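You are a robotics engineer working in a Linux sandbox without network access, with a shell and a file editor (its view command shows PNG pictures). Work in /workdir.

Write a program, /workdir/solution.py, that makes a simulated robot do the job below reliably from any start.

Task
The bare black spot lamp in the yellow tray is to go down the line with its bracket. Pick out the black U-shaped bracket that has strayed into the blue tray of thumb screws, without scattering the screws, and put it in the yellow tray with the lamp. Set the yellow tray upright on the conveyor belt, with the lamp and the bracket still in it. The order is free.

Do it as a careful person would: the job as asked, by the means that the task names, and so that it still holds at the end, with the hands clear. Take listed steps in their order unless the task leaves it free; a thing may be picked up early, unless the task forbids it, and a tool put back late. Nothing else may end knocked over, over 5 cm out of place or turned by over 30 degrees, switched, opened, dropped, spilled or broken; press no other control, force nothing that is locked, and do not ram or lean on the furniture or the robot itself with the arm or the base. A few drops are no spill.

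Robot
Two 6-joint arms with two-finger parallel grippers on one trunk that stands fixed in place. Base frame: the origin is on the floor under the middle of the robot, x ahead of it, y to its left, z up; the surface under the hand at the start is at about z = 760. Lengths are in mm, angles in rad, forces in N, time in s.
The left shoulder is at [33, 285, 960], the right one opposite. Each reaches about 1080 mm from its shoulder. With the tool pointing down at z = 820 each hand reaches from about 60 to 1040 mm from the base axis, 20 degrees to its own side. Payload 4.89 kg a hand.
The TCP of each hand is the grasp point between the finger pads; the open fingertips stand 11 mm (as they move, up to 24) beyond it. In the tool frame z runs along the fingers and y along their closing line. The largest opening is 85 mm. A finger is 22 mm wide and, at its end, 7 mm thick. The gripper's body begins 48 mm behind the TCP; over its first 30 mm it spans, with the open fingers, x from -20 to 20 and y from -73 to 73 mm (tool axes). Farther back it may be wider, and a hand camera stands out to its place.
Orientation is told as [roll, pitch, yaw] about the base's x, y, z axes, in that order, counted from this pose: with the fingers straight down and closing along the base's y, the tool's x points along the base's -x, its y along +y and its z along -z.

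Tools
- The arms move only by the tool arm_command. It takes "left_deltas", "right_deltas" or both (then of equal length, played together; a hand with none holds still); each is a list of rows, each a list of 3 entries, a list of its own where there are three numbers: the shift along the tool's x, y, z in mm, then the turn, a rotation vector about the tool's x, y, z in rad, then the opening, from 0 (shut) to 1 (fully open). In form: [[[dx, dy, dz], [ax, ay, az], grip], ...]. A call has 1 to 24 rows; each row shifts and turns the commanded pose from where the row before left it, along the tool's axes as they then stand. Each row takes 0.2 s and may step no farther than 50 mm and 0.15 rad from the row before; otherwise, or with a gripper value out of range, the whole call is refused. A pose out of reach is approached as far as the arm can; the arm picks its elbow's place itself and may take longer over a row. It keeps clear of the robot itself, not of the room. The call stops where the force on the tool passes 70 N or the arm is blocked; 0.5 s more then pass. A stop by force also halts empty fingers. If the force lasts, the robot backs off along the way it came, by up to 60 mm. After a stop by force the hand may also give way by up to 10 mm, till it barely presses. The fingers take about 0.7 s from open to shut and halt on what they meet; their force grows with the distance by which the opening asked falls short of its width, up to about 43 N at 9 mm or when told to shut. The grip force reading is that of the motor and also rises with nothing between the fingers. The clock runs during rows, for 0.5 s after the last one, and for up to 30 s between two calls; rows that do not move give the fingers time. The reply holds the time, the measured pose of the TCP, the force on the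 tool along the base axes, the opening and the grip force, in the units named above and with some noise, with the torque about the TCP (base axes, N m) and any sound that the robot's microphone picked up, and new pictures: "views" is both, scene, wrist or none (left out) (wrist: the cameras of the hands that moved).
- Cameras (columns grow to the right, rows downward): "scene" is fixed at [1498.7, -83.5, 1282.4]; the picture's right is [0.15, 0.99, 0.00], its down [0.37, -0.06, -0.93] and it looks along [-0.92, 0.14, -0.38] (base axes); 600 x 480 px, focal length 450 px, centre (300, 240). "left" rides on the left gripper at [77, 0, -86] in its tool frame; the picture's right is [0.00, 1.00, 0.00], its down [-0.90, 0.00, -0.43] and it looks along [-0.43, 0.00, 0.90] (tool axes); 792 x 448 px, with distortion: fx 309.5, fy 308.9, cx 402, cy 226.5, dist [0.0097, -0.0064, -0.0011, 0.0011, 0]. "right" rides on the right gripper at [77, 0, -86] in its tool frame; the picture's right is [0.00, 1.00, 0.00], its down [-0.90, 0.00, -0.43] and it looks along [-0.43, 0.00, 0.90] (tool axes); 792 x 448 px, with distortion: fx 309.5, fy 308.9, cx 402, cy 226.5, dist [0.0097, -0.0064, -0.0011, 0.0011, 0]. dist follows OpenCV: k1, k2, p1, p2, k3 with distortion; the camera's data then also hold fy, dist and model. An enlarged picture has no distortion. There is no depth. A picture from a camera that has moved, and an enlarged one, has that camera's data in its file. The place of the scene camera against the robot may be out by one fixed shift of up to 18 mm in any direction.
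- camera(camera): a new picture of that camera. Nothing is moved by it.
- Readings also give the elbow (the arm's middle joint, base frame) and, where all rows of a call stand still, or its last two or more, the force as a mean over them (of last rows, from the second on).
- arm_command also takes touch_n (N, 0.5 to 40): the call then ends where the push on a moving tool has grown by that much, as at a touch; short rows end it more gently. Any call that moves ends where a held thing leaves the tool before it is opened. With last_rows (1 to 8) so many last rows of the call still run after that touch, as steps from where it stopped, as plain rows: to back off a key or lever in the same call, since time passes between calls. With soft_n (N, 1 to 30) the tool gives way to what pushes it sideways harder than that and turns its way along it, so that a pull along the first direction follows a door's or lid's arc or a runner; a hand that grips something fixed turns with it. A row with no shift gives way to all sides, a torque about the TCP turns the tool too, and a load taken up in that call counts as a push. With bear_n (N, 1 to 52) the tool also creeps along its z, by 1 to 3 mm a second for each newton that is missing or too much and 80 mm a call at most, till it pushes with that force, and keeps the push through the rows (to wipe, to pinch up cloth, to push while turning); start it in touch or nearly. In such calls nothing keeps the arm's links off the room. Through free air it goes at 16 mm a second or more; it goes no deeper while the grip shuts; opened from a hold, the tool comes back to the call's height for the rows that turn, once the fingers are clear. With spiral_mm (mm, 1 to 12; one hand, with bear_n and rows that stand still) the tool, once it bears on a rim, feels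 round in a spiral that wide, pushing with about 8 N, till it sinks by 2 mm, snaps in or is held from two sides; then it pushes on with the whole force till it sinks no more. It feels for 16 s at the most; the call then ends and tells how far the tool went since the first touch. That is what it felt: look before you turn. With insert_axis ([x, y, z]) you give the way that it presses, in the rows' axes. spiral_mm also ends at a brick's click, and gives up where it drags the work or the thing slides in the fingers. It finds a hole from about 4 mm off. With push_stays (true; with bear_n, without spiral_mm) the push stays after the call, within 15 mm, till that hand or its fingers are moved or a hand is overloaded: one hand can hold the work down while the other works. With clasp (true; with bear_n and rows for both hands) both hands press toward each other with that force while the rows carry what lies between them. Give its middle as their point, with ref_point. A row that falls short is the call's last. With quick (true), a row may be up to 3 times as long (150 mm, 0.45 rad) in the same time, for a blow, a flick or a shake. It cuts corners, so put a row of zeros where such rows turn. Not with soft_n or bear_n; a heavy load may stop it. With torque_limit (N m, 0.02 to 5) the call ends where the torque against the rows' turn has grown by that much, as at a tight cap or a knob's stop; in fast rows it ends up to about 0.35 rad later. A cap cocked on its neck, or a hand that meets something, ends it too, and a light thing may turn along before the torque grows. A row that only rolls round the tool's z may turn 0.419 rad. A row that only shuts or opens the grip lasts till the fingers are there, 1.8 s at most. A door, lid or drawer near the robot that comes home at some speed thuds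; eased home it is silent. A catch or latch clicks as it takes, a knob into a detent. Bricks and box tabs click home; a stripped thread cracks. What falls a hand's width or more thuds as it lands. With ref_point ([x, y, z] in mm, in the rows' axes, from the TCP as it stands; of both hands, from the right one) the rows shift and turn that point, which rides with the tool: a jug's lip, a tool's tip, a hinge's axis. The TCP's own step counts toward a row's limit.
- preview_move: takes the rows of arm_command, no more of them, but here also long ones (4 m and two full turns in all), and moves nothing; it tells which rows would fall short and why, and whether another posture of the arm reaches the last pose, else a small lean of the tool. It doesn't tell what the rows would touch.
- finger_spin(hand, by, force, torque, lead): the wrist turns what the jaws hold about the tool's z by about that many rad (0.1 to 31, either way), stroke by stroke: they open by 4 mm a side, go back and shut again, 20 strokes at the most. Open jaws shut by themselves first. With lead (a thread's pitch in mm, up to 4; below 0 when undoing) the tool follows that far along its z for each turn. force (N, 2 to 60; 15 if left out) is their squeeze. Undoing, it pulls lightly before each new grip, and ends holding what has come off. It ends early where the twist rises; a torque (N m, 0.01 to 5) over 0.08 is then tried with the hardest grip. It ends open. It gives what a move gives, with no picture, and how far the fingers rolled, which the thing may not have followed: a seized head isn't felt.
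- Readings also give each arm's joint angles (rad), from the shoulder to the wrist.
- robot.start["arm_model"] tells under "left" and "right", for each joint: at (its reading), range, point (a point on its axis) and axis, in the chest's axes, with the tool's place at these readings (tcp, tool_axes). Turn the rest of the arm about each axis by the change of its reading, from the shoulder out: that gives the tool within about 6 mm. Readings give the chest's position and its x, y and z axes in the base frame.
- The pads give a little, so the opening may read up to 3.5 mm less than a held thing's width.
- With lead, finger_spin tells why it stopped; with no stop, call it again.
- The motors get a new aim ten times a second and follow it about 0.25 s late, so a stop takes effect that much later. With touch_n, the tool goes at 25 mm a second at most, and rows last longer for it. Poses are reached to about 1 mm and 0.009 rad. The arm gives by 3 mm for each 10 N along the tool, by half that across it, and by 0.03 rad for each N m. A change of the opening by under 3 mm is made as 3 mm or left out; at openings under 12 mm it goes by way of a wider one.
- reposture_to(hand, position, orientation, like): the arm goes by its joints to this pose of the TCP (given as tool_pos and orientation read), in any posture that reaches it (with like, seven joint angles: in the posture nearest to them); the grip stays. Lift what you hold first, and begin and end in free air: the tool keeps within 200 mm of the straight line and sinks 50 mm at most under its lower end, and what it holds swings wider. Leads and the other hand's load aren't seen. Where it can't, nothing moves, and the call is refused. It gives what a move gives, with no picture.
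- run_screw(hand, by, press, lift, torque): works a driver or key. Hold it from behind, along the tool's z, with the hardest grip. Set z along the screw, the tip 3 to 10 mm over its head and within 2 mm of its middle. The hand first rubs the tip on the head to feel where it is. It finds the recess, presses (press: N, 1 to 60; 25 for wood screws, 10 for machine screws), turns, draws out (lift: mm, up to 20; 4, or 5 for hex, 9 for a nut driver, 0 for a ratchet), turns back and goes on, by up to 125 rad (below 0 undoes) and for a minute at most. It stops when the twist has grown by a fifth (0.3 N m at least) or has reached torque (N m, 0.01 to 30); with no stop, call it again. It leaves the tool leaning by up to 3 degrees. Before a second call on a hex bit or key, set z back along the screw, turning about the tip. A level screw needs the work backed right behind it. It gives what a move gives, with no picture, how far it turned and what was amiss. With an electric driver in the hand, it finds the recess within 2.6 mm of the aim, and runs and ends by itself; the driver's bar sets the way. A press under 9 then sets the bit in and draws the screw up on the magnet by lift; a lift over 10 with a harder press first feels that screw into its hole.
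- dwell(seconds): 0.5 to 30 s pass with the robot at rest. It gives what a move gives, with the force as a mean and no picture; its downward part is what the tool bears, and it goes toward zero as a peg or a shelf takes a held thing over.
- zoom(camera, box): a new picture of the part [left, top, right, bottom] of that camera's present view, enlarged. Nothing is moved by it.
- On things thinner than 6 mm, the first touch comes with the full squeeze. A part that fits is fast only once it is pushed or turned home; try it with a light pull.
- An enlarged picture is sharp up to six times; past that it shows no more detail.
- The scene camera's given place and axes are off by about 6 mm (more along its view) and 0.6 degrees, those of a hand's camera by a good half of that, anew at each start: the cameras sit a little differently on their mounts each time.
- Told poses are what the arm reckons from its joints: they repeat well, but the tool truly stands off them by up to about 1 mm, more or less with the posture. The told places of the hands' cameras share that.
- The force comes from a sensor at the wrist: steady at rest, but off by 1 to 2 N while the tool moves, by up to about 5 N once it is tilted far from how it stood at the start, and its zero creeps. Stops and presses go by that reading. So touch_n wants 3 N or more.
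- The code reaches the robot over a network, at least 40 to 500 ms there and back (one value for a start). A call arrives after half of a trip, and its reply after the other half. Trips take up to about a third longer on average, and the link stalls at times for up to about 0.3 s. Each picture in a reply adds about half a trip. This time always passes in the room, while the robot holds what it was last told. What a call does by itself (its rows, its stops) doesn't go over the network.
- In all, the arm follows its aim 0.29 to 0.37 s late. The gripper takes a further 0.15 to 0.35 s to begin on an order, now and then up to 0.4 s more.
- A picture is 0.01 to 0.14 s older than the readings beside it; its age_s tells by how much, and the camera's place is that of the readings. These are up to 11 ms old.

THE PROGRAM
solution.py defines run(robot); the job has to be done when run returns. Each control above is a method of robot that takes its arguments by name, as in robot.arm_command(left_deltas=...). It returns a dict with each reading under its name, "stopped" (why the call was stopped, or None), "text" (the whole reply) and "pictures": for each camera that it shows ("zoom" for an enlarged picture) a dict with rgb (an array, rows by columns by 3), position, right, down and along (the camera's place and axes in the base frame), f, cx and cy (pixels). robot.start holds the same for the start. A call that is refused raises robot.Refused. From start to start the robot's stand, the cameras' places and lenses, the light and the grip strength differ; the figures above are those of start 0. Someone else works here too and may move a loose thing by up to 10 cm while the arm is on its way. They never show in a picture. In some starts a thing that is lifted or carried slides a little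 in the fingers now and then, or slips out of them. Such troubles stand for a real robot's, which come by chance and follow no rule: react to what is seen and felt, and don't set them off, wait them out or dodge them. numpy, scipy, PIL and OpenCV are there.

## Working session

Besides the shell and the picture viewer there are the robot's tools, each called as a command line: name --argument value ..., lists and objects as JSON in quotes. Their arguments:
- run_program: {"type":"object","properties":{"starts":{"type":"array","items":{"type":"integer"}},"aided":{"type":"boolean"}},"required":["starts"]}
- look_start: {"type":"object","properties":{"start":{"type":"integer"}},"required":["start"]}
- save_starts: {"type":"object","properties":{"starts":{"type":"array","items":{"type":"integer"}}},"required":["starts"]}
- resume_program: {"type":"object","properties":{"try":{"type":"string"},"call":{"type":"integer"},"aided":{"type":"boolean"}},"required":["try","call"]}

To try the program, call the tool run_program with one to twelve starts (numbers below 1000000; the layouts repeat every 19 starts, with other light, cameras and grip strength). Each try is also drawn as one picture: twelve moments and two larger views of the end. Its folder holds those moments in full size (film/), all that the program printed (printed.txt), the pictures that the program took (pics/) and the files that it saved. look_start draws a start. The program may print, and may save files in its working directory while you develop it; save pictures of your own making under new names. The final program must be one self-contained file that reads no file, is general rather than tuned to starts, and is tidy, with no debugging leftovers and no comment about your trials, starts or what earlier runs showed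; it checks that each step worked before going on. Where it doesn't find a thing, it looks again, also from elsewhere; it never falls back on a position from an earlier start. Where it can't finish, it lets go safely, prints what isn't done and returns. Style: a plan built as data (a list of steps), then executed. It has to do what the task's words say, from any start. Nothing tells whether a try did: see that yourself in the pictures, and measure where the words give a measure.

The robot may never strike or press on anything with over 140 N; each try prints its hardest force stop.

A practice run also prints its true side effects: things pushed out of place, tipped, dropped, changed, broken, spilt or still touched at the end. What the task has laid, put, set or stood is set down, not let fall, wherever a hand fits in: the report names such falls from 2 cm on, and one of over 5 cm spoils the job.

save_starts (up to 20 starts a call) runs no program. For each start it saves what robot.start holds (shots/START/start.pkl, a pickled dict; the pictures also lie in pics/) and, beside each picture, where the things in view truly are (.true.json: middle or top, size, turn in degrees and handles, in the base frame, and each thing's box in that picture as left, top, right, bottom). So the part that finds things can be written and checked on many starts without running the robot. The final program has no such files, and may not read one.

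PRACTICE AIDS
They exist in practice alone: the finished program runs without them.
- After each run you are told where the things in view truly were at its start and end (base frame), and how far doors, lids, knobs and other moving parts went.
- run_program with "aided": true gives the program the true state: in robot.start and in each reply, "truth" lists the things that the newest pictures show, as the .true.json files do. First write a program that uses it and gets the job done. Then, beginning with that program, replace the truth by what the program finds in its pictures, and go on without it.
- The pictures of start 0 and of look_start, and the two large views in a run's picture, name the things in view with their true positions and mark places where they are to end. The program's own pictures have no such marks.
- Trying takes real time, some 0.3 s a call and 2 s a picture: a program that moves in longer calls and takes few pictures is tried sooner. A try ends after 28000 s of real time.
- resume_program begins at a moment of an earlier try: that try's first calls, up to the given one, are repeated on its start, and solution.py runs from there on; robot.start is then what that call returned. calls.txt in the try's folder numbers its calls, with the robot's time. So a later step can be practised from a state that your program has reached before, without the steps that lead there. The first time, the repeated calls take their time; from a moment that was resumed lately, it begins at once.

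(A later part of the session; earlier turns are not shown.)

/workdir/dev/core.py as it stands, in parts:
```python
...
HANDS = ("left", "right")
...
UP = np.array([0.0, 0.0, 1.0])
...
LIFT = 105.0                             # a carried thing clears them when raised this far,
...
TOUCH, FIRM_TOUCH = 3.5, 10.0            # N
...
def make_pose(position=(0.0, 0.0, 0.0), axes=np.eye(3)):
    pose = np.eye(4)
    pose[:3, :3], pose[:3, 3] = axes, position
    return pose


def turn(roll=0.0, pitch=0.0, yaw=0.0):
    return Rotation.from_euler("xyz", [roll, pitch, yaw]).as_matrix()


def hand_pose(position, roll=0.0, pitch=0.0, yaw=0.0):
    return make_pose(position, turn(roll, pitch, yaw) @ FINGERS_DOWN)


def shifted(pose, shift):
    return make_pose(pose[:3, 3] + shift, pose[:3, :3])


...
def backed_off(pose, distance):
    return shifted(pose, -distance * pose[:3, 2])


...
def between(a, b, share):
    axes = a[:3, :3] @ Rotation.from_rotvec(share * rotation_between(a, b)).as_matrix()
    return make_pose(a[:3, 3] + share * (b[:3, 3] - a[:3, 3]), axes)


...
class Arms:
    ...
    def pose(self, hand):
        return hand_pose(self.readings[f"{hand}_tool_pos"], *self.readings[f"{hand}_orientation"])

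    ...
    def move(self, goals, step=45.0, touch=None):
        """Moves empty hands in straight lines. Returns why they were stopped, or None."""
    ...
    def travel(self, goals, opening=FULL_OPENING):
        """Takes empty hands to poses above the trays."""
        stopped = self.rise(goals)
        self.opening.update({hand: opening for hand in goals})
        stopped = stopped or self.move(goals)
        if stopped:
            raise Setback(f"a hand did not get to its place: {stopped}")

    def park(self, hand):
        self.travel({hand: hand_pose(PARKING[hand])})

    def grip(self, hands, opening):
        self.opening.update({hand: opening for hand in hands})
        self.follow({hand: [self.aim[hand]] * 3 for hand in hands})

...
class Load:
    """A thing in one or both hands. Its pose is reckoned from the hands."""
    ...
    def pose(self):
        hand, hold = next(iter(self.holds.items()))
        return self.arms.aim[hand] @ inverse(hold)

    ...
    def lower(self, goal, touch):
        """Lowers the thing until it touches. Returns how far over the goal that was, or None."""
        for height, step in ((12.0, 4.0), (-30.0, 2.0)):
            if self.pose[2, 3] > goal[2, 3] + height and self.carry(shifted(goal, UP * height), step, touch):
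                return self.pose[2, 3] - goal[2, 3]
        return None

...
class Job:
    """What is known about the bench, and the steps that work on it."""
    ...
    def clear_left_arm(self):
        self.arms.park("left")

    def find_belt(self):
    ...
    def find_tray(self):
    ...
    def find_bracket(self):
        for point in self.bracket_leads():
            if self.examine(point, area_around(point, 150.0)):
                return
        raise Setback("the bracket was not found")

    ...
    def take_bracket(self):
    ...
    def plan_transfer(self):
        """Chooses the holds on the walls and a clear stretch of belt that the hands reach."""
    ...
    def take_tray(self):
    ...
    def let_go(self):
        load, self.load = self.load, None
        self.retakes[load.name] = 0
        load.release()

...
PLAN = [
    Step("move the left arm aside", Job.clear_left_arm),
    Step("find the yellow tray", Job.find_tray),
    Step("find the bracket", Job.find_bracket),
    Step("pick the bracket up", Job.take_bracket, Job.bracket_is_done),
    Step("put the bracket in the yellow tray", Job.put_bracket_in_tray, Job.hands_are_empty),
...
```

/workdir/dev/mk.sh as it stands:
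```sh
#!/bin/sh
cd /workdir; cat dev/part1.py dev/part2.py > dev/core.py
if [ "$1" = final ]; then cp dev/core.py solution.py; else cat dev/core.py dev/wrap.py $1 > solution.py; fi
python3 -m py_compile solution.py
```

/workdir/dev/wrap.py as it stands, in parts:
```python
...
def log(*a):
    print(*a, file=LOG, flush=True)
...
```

```bash
cd /workdir; cat > dev/sab3.py <<'EOF'

# ===== sabotage: several kinds, by start number =====
import os, re
def sabotage(p):
    n=int(re.search(r'start(\d+)',os.getcwd()).group(1))
    kind=(n//1000)
    rng=np.random.default_rng(n)
    def say(t): log('SABOTAGE',t); print(t)
    orig=Load.carry; st={'n':0}
    if kind==1:      # bracket dropped on its way
        share=rng.uniform(0.0,1.0) if n%2 else rng.uniform(0.8,1.0)
        def carry(self,goal,step=25.0,touch=None):
            if self.name=='bracket':
                st['n']+=1
                if st['n']==2:
                    say('bracket dropped at share %.2f'%share)
                    orig(self,between(self.pose,goal,share),step)
                    a=self.arms
                    a.grip(['right'],10.0)
                    a.grip(['right'],0.0)
                    return 'the held thing left the tool'
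            return orig(self,goal,step,touch)
        Load.carry=carry
    if kind in (2,3):  # one or both hands lose the tray
        share=rng.uniform(0.0,1.0); which=rng.choice([1,2]); hands=[HANDS[n%2]] if kind==2 else list(HANDS)
        def carry(self,goal,step=25.0,touch=None):
            if self.name=='tray':
                st['n']+=1
                if st['n']==which:
                    say('%s lose(s) the tray in move %d at share %.2f'%(hands,which,share))
                    orig(self,between(self.pose,goal,share),step)
                    a=self.arms
                    a.grip(hands,40.0)
                    if kind==2:
                        a.move({h:backed_off(a.aim[h],45.0) for h in hands},step=20.0)
                    a.grip(hands,0.0)
                    return 'the held thing left the tool'
            return orig(self,goal,step,touch)
        Load.carry=carry
    if kind==4:      # beliefs are off, as after a move by someone else
        what=['bracket','tray_put','tray_take'][n%3]
        r=rng.uniform(15,100); a=rng.uniform(0,2*np.pi); d=np.array([r*np.cos(a),r*np.sin(a),0]); yaw=rng.uniform(-0.4,0.4)
        def moved(pose): return make_pose(pose[:3,3]+d,turn(yaw=yaw)@pose[:3,:3])
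        name={'bracket':'take_bracket','tray_put':'put_bracket_in_tray','tray_take':'take_tray'}[what]
        f=getattr(Job,name)
        def g(job):
            if not st['n']:
                st['n']=1; say('%s belief off by %s yaw %.2f'%(what,np.round(d),yaw))
                if what=='bracket': job.bracket=moved(job.bracket); job.bracket_last_seen=job.bracket[:3,3]
                else: job.tray=moved(job.tray)
            f(job)
        PLAN[:]=[s._replace(action=g) if s.action is f else s for s in PLAN]
    if kind==5:      # the tray really stands elsewhere
        job=Job(p); job.clear_left_arm(); job.find_tray(); job.find_belt()
        opts=[((0,100,0),0.0),((-70,70,0),0.3),((-100,0,0),-0.3),((0,-25,0),0.0),((40,90,0),-0.15),((60,30,0),0.4),((-50,60,0),0.7),((0,115,0),0.0)]
        d,yaw=opts[n%len(opts)]
        job.plan_transfer(); job.take_tray()
        goal=make_pose(job.tray[:3,3]+d,turn(yaw=yaw)@job.tray[:3,:3])
        L=job.load; L.carry(shifted(L.pose,UP*30)); L.carry(shifted(goal,UP*30)); L.lower(goal,TOUCH); job.let_go()
        job.arms.park('left'); job.arms.travel({'right':hand_pose((517,-218,1089))})
        say('tray moved by %s yaw %.2f'%(d,yaw)); p.start=dict(p.start,**{k:v for k,v in p.last.items() if k!='pictures'})
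    if kind==6:      # the bracket really stands elsewhere
        job=Job(p); job.clear_left_arm(); job.find_tray(); job.find_bracket(); src=job.bracket; job.take_bracket()
        opts=[((-30,0,0),0.5),((0,25,0),1.2),((-45,-20,0),0.0),((10,30,0),-0.6),((-60,30,0),0.0),((-20,-10,0),1.57)]
        d,yaw=opts[n%len(opts)]
        goal=make_pose(src[:3,3]+d,turn(yaw=yaw)@src[:3,:3])
        L=job.load; L.carry(shifted(goal,UP*LIFT)); h=L.lower(goal,TOUCH); job.let_go()
        job.arms.travel({'right':hand_pose((517,-218,1089))})
        say('bracket moved by %s yaw %.2f height %s'%(d,yaw,h)); p.start=dict(p.start,**{k:v for k,v in p.last.items() if k!='pictures'})
EOF
dev/mk.sh dev/sab3.py
```

```text
(no output)
```

run_program --starts '[2000,2001,2002,2003,2004,2005,3000,3001]' --aided true

```text
start 2000: the program ran to its end; ended at 141 s after 53 calls; force stops 0; side effects: none; picture: runs/013_start2000/film.png
truly, at the start (base frame, mm): reserve lamp bracket middle [510.0, 230.0, 792.0], turned -90.0 degrees; pass tray middle [580.0, -318.0, 787.0], turned -90.0 degrees; conveyor belt middle [847.0, 400.0, 730.0], turned -90.0 degrees; thumb screw middle [650.0, 218.0, 775.0], turned 117.0 degrees; thumb screw middle [648.0, 257.0, 774.0], turned 47.0 degrees; thumb screw middle [643.0, 185.0, 774.0], turned -65.0 degrees; thumb screw middle [609.0, 212.0, 777.0], turned 105.0 degrees; thumb screw middle [676.0, 188.0, 777.0], turned 127.0 degrees; thumb screw middle [641.0, 218.0, 774.0], turned 110.0 degrees; thumb screw middle [626.0, 185.0, 771.0], turned -100.0 degrees; thumb screw middle [668.0, 204.0, 774.0], turned -5.0 degrees; thumb screw middle [641.0, 165.0, 775.0], turned -50.0 degrees; thumb screw middle [625.0, 202.0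, 774.0], turned 133.0 degrees; thumb screw middle [656.0, 146.0, 782.0], turned 114.0 degrees; thumb screw middle [629.0, 146.0, 775.0], turned -131.0 degrees; thumb screw middle [665.0, 172.0, 777.0], turned -152.0 degrees
truly, at the end (base frame, mm): reserve lamp bracket middle [895.0, -11.0, 792.0], turned -91.0 degrees; pass tray middle [850.0, -10.0, 787.0], turned -90.0 degrees; conveyor belt middle [847.0, 400.0, 730.0], turned -90.0 degrees; white lamp wire middle [832.0, 9.0, 796.0]; black lamp wire middle [836.0, 11.0, 795.0]; spot lamp middle [819.0, -43.0, 788.0], turned -90.0 degrees; lamp bracket middle [482.0, 669.0, 900.0], turned 85.0 degrees; lamp bracket middle [511.0, 523.0, 899.0], turned -68.0 degrees; L-103 lamp plug middle [788.0, 54.0, 768.0], turned 72.0 degrees; lamp bracket middle [481.0, 526.0, 893.0], turned -144.0 degrees; lamp bracket middle [563.0, 596.0, 876.0], turned -159.0 degrees; lamp bracket middle [454.0, 561.0, 865.0], turned 152.0 degrees; lamp bracket middle [559.0, 570.0, 865.0], turned 101.0 degrees; lamp bracket middle [450.0, 553.0, 837.0], turned -106.0 degrees; lamp bracket middle [557.0, 602.0, 866.0], turned 24.0 degrees; lamp bracket middle [496.0, 545.0, 839.0], turned 104.0 degrees
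truly, parts that move: test button slides from 0 (shut) to 4 (open) mm: -0 at the start, -0 to -0 on the way, -0 at the end; tester power switch turns from 0 (shut) to 90 (open) degrees: 0 at the start, 0 to 0 on the way, 0 at the end
['left'] lose(s) the tray in move 1 at share 0.58
Done: the yellow tray stands on the belt with the lamp and the bracket in it.

start 2001: the program ran to its end; ended at 120 s after 53 calls; force stops 0; side effects: none; picture: runs/013_start2001/film.png
truly, at the start (base frame, mm): reserve lamp bracket middle [560.0, 230.0, 792.0], turned -90.0 degrees; pass tray middle [630.0, -318.0, 787.0], turned -90.0 degrees; conveyor belt middle [897.0, 400.0, 730.0], turned -90.0 degrees; lamp bracket middle [647.0, 474.0, 866.0], turned -32.0 degrees; lamp bracket middle [656.0, 471.0, 882.0], turned -136.0 degrees; thumb screw middle [723.0, 275.0, 771.0], turned 91.0 degrees; thumb screw middle [698.0, 257.0, 774.0], turned 47.0 degrees; lamp bracket middle [653.0, 469.0, 854.0], turned 73.0 degrees; lamp bracket middle [570.0, 443.0, 847.0], turned -40.0 degrees; thumb screw middle [700.0, 218.0, 775.0], turned 117.0 degrees; thumb screw middle [710.0, 246.0, 772.0], turned 150.0 degrees; lamp bracket middle [622.0, 478.0, 859.0], turned 117.0 degrees; lamp bracket middle [653.0, 489.0, 865.0], turned -110.0 degrees; thumb screw middle [691.0, 218.0, 774.0], turned 110.0 degrees; thumb screw middle [659.0, 212.0, 777.0], turned 105.0 degrees; thumb screw middle [718.0, 204.0, 774.0], turned -5.0 degrees
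truly, at the end (base frame, mm): reserve lamp bracket middle [936.0, 18.0, 792.0], turned -89.0 degrees; pass tray middle [896.0, -16.0, 787.0], turned -89.0 degrees; conveyor belt middle [897.0, 400.0, 730.0], turned -90.0 degrees; white lamp wire middle [879.0, 4.0, 796.0]; spot lamp middle [866.0, -49.0, 788.0], turned -89.0 degrees; black lamp wire middle [882.0, 6.0, 795.0]; lamp bracket middle [532.0, 669.0, 900.0], turned 85.0 degrees; lamp bracket middle [561.0, 523.0, 899.0], turned -68.0 degrees; lamp bracket middle [504.0, 651.0, 896.0], turned 83.0 degrees; L-103 lamp plug middle [834.0, 49.0, 768.0], turned 72.0 degrees; lamp bracket middle [531.0, 526.0, 893.0], turned -144.0 degrees; lamp bracket middle [504.0, 561.0, 865.0], turned 152.0 degrees; lamp bracket middle [515.0, 616.0, 860.0], turned -24.0 degrees; lamp bracket middle [500.0, 553.0, 837.0], turned -106.0 degrees; lamp bracket middle [613.0, 596.0, 876.0], turned -159.0 degrees; lamp bracket middle [546.0, 693.0, 874.0], turned -99.0 degrees
truly, parts that move: test button slides from 0 (shut) to 4 (open) mm: -0 at the start, -0 to -0 on the way, -0 at the end; tester power switch turns from 0 (shut) to 90 (open) degrees: 0 at the start, 0 to 0 on the way, 0 at the end
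['right'] lose(s) the tray in move 1 at share 0.42
Done: the yellow tray stands on the belt with the lamp and the bracket in it.

start 2002: the program ran to its end; ended at 127 s after 53 calls; force stops 0; side effects: none; picture: runs/013_start2002/film.png
truly, at the start (base frame, mm): reserve lamp bracket middle [510.0, 180.0, 792.0], turned -90.0 degrees; pass tray middle [580.0, -368.0, 787.0], turned -90.0 degrees; conveyor belt middle [847.0, 350.0, 730.0], turned -90.0 degrees; thumb screw middle [558.0, 152.0, 777.0], turned -24.0 degrees; thumb screw middle [579.0, 159.0, 771.0], turned 111.0 degrees; thumb screw middle [609.0, 162.0, 777.0], turned 105.0 degrees; thumb screw middle [597.0, 126.0, 774.0], turned 37.0 degrees; thumb screw middle [590.0, 153.0, 774.0], turned -129.0 degrees; thumb screw middle [570.0, 140.0, 774.0], turned -64.0 degrees; thumb screw middle [570.0, 107.0, 771.0], turned 33.0 degrees; thumb screw middle [626.0, 135.0, 771.0], turned -100.0 degrees; thumb screw middle [588.0, 100.0, 771.0], turned -138.0 degrees; thumb screw middle [597.0, 88.0, 775.0], turned 120.0 degrees; thumb screw middle [625.0, 152.0, 774.0], turned 133.0 degrees; thumb screw middle [587.0, 129.0, 772.0], turned -30.0 degrees; thumb screw middle [616.0, 116.0, 771.0], turned 49.0 degrees
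truly, at the end (base frame, mm): reserve lamp bracket middle [889.0, 21.0, 792.0], turned -91.0 degrees; pass tray middle [849.0, -11.0, 787.0], turned -90.0 degrees; conveyor belt middle [847.0, 350.0, 730.0], turned -90.0 degrees; white lamp wire middle [832.0, 10.0, 796.0]; black lamp wire middle [836.0, 12.0, 795.0]; spot lamp middle [818.0, -43.0, 788.0], turned -90.0 degrees; lamp bracket middle [482.0, 619.0, 900.0], turned 85.0 degrees; lamp bracket middle [454.0, 601.0, 896.0], turned 83.0 degrees; L-103 lamp plug middle [792.0, 62.0, 768.0], turned 63.0 degrees; lamp bracket middle [511.0, 473.0, 899.0], turned -68.0 degrees; lamp bracket middle [563.0, 546.0, 876.0], turned -159.0 degrees; lamp bracket middle [481.0, 476.0, 893.0], turned -144.0 degrees; lamp bracket middle [465.0, 566.0, 860.0], turned -24.0 degrees; lamp bracket middle [454.0, 511.0, 865.0], turned 152.0 degrees; lamp bracket middle [504.0, 563.0, 845.0], turned 24.0 degrees; lamp bracket middle [559.0, 520.0, 865.0], turned 101.0 degrees
truly, parts that move: test button slides from 0 (shut) to 4 (open) mm: -0 at the start, -0 to -0 on the way, -0 at the end; tester power switch turns from 0 (shut) to 90 (open) degrees: 0 at the start, 0 to 0 on the way, 0 at the end
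['left'] lose(s) the tray in move 1 at share 0.89
Done: the yellow tray stands on the belt with the lamp and the bracket in it.

start 2003: the program ran to its end; ended at 121 s after 54 calls; force stops 0; side effects: none; picture: runs/013_start2003/film.png
truly, at the start (base frame, mm): reserve lamp bracket middle [510.0, 230.0, 792.0], turned -90.0 degrees; pass tray middle [580.0, -318.0, 787.0], turned -90.0 degrees; conveyor belt middle [847.0, 400.0, 730.0], turned -90.0 degrees; black lamp wire middle [567.0, -296.0, 795.0]; white lamp wire middle [564.0, -298.0, 796.0]; spot lamp middle [550.0, -350.0, 788.0], turned -90.0 degrees; L-103 lamp plug middle [521.0, -250.0, 768.0], turned 70.0 degrees; L-104 lamp plug middle [797.0, -257.0, 764.0], turned 104.0 degrees; white lamp wire middle [852.0, -270.0, 792.0]; thumb screw middle [558.0, 202.0, 777.0], turned -24.0 degrees; thumb screw middle [462.0, 169.0, 782.0], turned 152.0 degrees; thumb screw middle [455.0, 153.0, 777.0], turned 44.0 degrees; black lamp wire middle [854.0, -267.0, 791.0]; thumb screw middle [463.0, 119.0, 780.0], turned -32.0 degrees; screw tray middle [554.0, 120.0, 790.0], turned -92.0 degrees; thumb screw middle [570.0, 157.0, 771.0], turned 33.0 degrees
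truly, at the end (base frame, mm): reserve lamp bracket middle [888.0, 16.0, 792.0], turned -90.0 degrees; pass tray middle [848.0, -18.0, 787.0], turned -90.0 degrees; conveyor belt middle [847.0, 400.0, 730.0], turned -90.0 degrees; white lamp wire middle [831.0, 3.0, 796.0]; black lamp wire middle [834.0, 5.0, 795.0]; spot lamp middle [818.0, -49.0, 788.0], turned -90.0 degrees; lamp bracket middle [482.0, 669.0, 900.0], turned 85.0 degrees; lamp bracket middle [511.0, 523.0, 899.0], turned -68.0 degrees; L-103 lamp plug middle [787.0, 50.0, 768.0], turned 71.0 degrees; lamp bracket middle [481.0, 526.0, 893.0], turned -144.0 degrees; lamp bracket middle [454.0, 651.0, 896.0], turned 83.0 degrees; lamp bracket middle [563.0, 596.0, 876.0], turned -159.0 degrees; lamp bracket middle [454.0, 561.0, 865.0], turned 152.0 degrees; lamp bracket middle [559.0, 570.0, 865.0], turned 101.0 degrees; lamp bracket middle [465.0, 616.0, 860.0], turned -24.0 degrees; lamp bracket middle [496.0, 693.0, 874.0], turned -99.0 degrees
truly, parts that move: test button slides from 0 (shut) to 4 (open) mm: -0 at the start, -0 to -0 on the way, -0 at the end; tester power switch turns from 0 (shut) to 90 (open) degrees: 0 at the start, 0 to 0 on the way, 0 at the end
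['right'] lose(s) the tray in move 2 at share 0.29
Done: the yellow tray stands on the belt with the lamp and the bracket in it.

start 2004: the program ran to its end; ended at 120 s after 53 calls; force stops 0; side effects: none; picture: runs/013_start2004/film.png
truly, at the start (base frame, mm): reserve lamp bracket middle [560.0, 230.0, 792.0], turned -90.0 degrees; pass tray middle [630.0, -318.0, 787.0], turned -90.0 degrees; conveyor belt middle [897.0, 400.0, 730.0], turned -90.0 degrees; white lamp wire middle [614.0, -298.0, 796.0]; black lamp wire middle [617.0, -296.0, 795.0]; spot lamp middle [600.0, -350.0, 788.0], turned -90.0 degrees; lamp bracket middle [570.0, 443.0, 847.0], turned -40.0 degrees; L-103 lamp plug middle [571.0, -250.0, 768.0], turned 70.0 degrees; lamp bracket middle [519.0, 420.0, 862.0], turned 140.0 degrees; lamp bracket middle [647.0, 474.0, 866.0], turned -32.0 degrees; lamp bracket middle [656.0, 471.0, 882.0], turned -136.0 degrees; lamp bracket middle [622.0, 478.0, 859.0], turned 117.0 degrees; lamp bracket middle [561.0, 523.0, 899.0], turned -68.0 degrees; lamp bracket middle [524.0, 448.0, 855.0], turned -135.0 degrees; lamp bracket middle [653.0, 469.0, 854.0], turned 73.0 degrees; thumb screw middle [608.0, 202.0, 777.0], turned -24.0 degrees
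truly, at the end (base frame, mm): reserve lamp bracket middle [937.0, 19.0, 792.0], turned -90.0 degrees; pass tray middle [897.0, -17.0, 787.0], turned -89.0 degrees; conveyor belt middle [897.0, 400.0, 730.0], turned -90.0 degrees; white lamp wire middle [878.0, 4.0, 796.0]; spot lamp middle [867.0, -49.0, 788.0], turned -89.0 degrees; black lamp wire middle [882.0, 6.0, 795.0]; lamp bracket middle [532.0, 669.0, 900.0], turned 85.0 degrees; lamp bracket middle [561.0, 523.0, 899.0], turned -68.0 degrees; lamp bracket middle [504.0, 651.0, 896.0], turned 83.0 degrees; L-103 lamp plug middle [834.0, 52.0, 768.0], turned 69.0 degrees; lamp bracket middle [531.0, 526.0, 893.0], turned -144.0 degrees; lamp bracket middle [504.0, 561.0, 865.0], turned 152.0 degrees; lamp bracket middle [515.0, 616.0, 860.0], turned -24.0 degrees; lamp bracket middle [500.0, 553.0, 837.0], turned -106.0 degrees; lamp bracket middle [613.0, 596.0, 876.0], turned -159.0 degrees; lamp bracket middle [546.0, 693.0, 874.0], turned -99.0 degrees
truly, parts that move: test button slides from 0 (shut) to 4 (open) mm: -0 at the start, -0 to -0 on the way, -0 at the end; tester power switch turns from 0 (shut) to 90 (open) degrees: 0 at the start, 0 to 0 on the way, 0 at the end
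['left'] lose(s) the tray in move 1 at share 0.64
Done: the yellow tray stands on the belt with the lamp and the bracket in it.

start 2005: the program ran to its end; ended at 133 s after 53 calls; force stops 0; side effects: none; picture: runs/013_start2005/film.png
truly, at the start (base frame, mm): reserve lamp bracket middle [510.0, 180.0, 792.0], turned -90.0 degrees; pass tray middle [580.0, -368.0, 787.0], turned -90.0 degrees; conveyor belt middle [847.0, 350.0, 730.0], turned -90.0 degrees; lamp bracket middle [520.0, 393.0, 847.0], turned -40.0 degrees; lamp bracket middle [469.0, 370.0, 862.0], turned 140.0 degrees; lamp bracket middle [597.0, 424.0, 866.0], turned -32.0 degrees; thumb screw middle [558.0, 152.0, 777.0], turned -24.0 degrees; white lamp wire middle [564.0, -348.0, 796.0]; black lamp wire middle [567.0, -346.0, 795.0]; thumb screw middle [579.0, 159.0, 771.0], turned 111.0 degrees; thumb screw middle [441.0, 196.0, 774.0], turned 36.0 degrees; thumb screw middle [441.0, 180.0, 771.0], turned 144.0 degrees; thumb screw middle [462.0, 119.0, 782.0], turned 152.0 degrees; lamp bracket middle [572.0, 428.0, 859.0], turned 117.0 degrees; thumb screw middle [570.0, 140.0, 774.0], turned -64.0 degrees; lamp bracket middle [474.0, 398.0, 855.0], turned -135.0 degrees
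truly, at the end (base frame, mm): reserve lamp bracket middle [894.0, -14.0, 792.0], turned -90.0 degrees; pass tray middle [851.0, -12.0, 787.0], turned -90.0 degrees; conveyor belt middle [847.0, 350.0, 730.0], turned -90.0 degrees; white lamp wire middle [836.0, 7.0, 796.0]; black lamp wire middle [839.0, 9.0, 795.0]; spot lamp middle [821.0, -45.0, 788.0], turned -91.0 degrees; lamp bracket middle [482.0, 619.0, 900.0], turned 85.0 degrees; lamp bracket middle [454.0, 601.0, 896.0], turned 83.0 degrees; L-103 lamp plug middle [795.0, 57.0, 768.0], turned 66.0 degrees; lamp bracket middle [511.0, 473.0, 899.0], turned -68.0 degrees; lamp bracket middle [496.0, 643.0, 874.0], turned -99.0 degrees; lamp bracket middle [563.0, 546.0, 876.0], turned -159.0 degrees; lamp bracket middle [481.0, 476.0, 893.0], turned -144.0 degrees; lamp bracket middle [465.0, 566.0, 860.0], turned -24.0 degrees; lamp bracket middle [454.0, 511.0, 865.0], turned 152.0 degrees; lamp bracket middle [504.0, 563.0, 845.0], turned 24.0 degrees
truly, parts that move: test button slides from 0 (shut) to 4 (open) mm: -0 at the start, -0 to -0 on the way, -0 at the end; tester power switch turns from 0 (shut) to 90 (open) degrees: 0 at the start, 0 to 0 on the way, 0 at the end
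['right'] lose(s) the tray in move 2 at share 0.72
Done: the yellow tray stands on the belt with the lamp and the bracket in it.

start 3000: the program ran to its end; ended at 151 s after 71 calls; force stops 0; side effects: none; picture: runs/013_start3000/film.png
truly, at the start (base frame, mm): reserve lamp bracket middle [510.0, 230.0, 792.0], turned -90.0 degrees; pass tray middle [580.0, -318.0, 787.0], turned -90.0 degrees; conveyor belt middle [847.0, 400.0, 730.0], turned -90.0 degrees; lamp bracket middle [606.0, 471.0, 882.0], turned -136.0 degrees; lamp bracket middle [597.0, 474.0, 866.0], turned -32.0 degrees; lamp bracket middle [603.0, 469.0, 854.0], turned 73.0 degrees; lamp bracket middle [603.0, 489.0, 865.0], turned -110.0 degrees; lamp bracket middle [572.0, 478.0, 859.0], turned 117.0 degrees; lamp bracket middle [608.0, 545.0, 880.0], turned 24.0 degrees; lamp bracket middle [520.0, 443.0, 847.0], turned -40.0 degrees; lamp bracket middle [579.0, 554.0, 878.0], turned -171.0 degrees; lamp bracket middle [575.0, 468.0, 805.0], turned -29.0 degrees; lamp bracket middle [602.0, 429.0, 811.0], turned 1.0 degrees; lamp bracket middle [511.0, 523.0, 899.0], turned -68.0 degrees; lamp bracket middle [523.0, 476.0, 851.0], turned 173.0 degrees; lamp bracket middle [612.0, 484.0, 794.0], turned 11.0 degrees
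truly, at the end (base frame, mm): reserve lamp bracket middle [892.0, -10.0, 792.0], turned -90.0 degrees; pass tray middle [848.0, -11.0, 787.0], turned -90.0 degrees; conveyor belt middle [847.0, 400.0, 730.0], turned -90.0 degrees; white lamp wire middle [834.0, 8.0, 796.0]; black lamp wire middle [838.0, 10.0, 795.0]; spot lamp middle [818.0, -43.0, 788.0], turned -94.0 degrees; lamp bracket middle [482.0, 669.0, 900.0], turned 85.0 degrees; lamp bracket middle [511.0, 523.0, 899.0], turned -68.0 degrees; L-103 lamp plug middle [792.0, 56.0, 768.0], turned 69.0 degrees; lamp bracket middle [481.0, 526.0, 893.0], turned -144.0 degrees; lamp bracket middle [454.0, 651.0, 896.0], turned 83.0 degrees; lamp bracket middle [563.0, 596.0, 876.0], turned -159.0 degrees; lamp bracket middle [454.0, 561.0, 865.0], turned 152.0 degrees; lamp bracket middle [465.0, 616.0, 860.0], turned -24.0 degrees; lamp bracket middle [559.0, 570.0, 865.0], turned 101.0 degrees; lamp bracket middle [496.0, 693.0, 874.0], turned -99.0 degrees
truly, parts that move: test button slides from 0 (shut) to 4 (open) mm: -0 at the start, -0 to -0 on the way, -0 at the end; tester power switch turns from 0 (shut) to 90 (open) degrees: 0 at the start, 0 to 0 on the way, 0 at the end
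['left', 'right'] lose(s) the tray in move 1 at share 0.44
Setback at 'carry the tray over the belt': the tray slipped out of the fingers.
Done: the yellow tray stands on the belt with the lamp and the bracket in it.

start 3001: the program ran to its end; ended at 167 s after 68 calls; force stops 0; side effects: none; picture: runs/013_start3001/film.png
truly, at the start (base frame, mm): reserve lamp bracket middle [510.0, 230.0, 792.0], turned -90.0 degrees; pass tray middle [580.0, -318.0, 787.0], turned -90.0 degrees; conveyor belt middle [847.0, 400.0, 730.0], turned -90.0 degrees; white lamp wire middle [564.0, -298.0, 796.0]; black lamp wire middle [567.0, -296.0, 795.0]; spot lamp middle [550.0, -350.0, 788.0], turned -90.0 degrees; thumb screw middle [650.0, 218.0, 775.0], turned 117.0 degrees; thumb screw middle [676.0, 188.0, 777.0], turned 127.0 degrees; thumb screw middle [668.0, 204.0, 774.0], turned -5.0 degrees; thumb screw middle [643.0, 185.0, 774.0], turned -65.0 degrees; thumb screw middle [665.0, 172.0, 777.0], turned -152.0 degrees; thumb screw middle [648.0, 257.0, 774.0], turned 47.0 degrees; thumb screw middle [656.0, 146.0, 782.0], turned 114.0 degrees; thumb screw middle [641.0, 218.0, 774.0], turned 110.0 degrees; thumb screw middle [673.0, 152.0, 773.0], turned -128.0 degrees; thumb screw middle [673.0, 275.0, 771.0], turned 91.0 degrees
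truly, at the end (base frame, mm): reserve lamp bracket middle [889.0, 21.0, 792.0], turned -89.0 degrees; pass tray middle [850.0, -15.0, 787.0], turned -89.0 degrees; conveyor belt middle [847.0, 400.0, 730.0], turned -90.0 degrees; white lamp wire middle [827.0, 13.0, 797.0]; black lamp wire middle [831.0, 16.0, 796.0]; spot lamp middle [819.0, -46.0, 788.0], turned -69.0 degrees; lamp bracket middle [482.0, 669.0, 900.0], turned 85.0 degrees; lamp bracket middle [511.0, 523.0, 899.0], turned -68.0 degrees; lamp bracket middle [481.0, 526.0, 893.0], turned -144.0 degrees; lamp bracket middle [454.0, 651.0, 896.0], turned 83.0 degrees; L-103 lamp plug middle [788.0, 66.0, 768.0], turned 65.0 degrees; lamp bracket middle [563.0, 596.0, 876.0], turned -159.0 degrees; lamp bracket middle [454.0, 561.0, 865.0], turned 152.0 degrees; lamp bracket middle [559.0, 570.0, 865.0], turned 101.0 degrees; lamp bracket middle [450.0, 553.0, 837.0], turned -106.0 degrees; lamp bracket middle [456.0, 661.0, 841.0], turned -45.0 degrees
truly, parts that move: test button slides from 0 (shut) to 4 (open) mm: -0 at the start, -0 to -0 on the way, -0 at the end; tester power switch turns from 0 (shut) to 90 (open) degrees: 0 at the start, 0 to 0 on the way, 0 at the end
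['left', 'right'] lose(s) the tray in move 1 at share 0.92
Setback at 'carry the tray over the belt': the tray slipped out of the fingers.
Done: the yellow tray stands on the belt with the lamp and the bracket in it.
```

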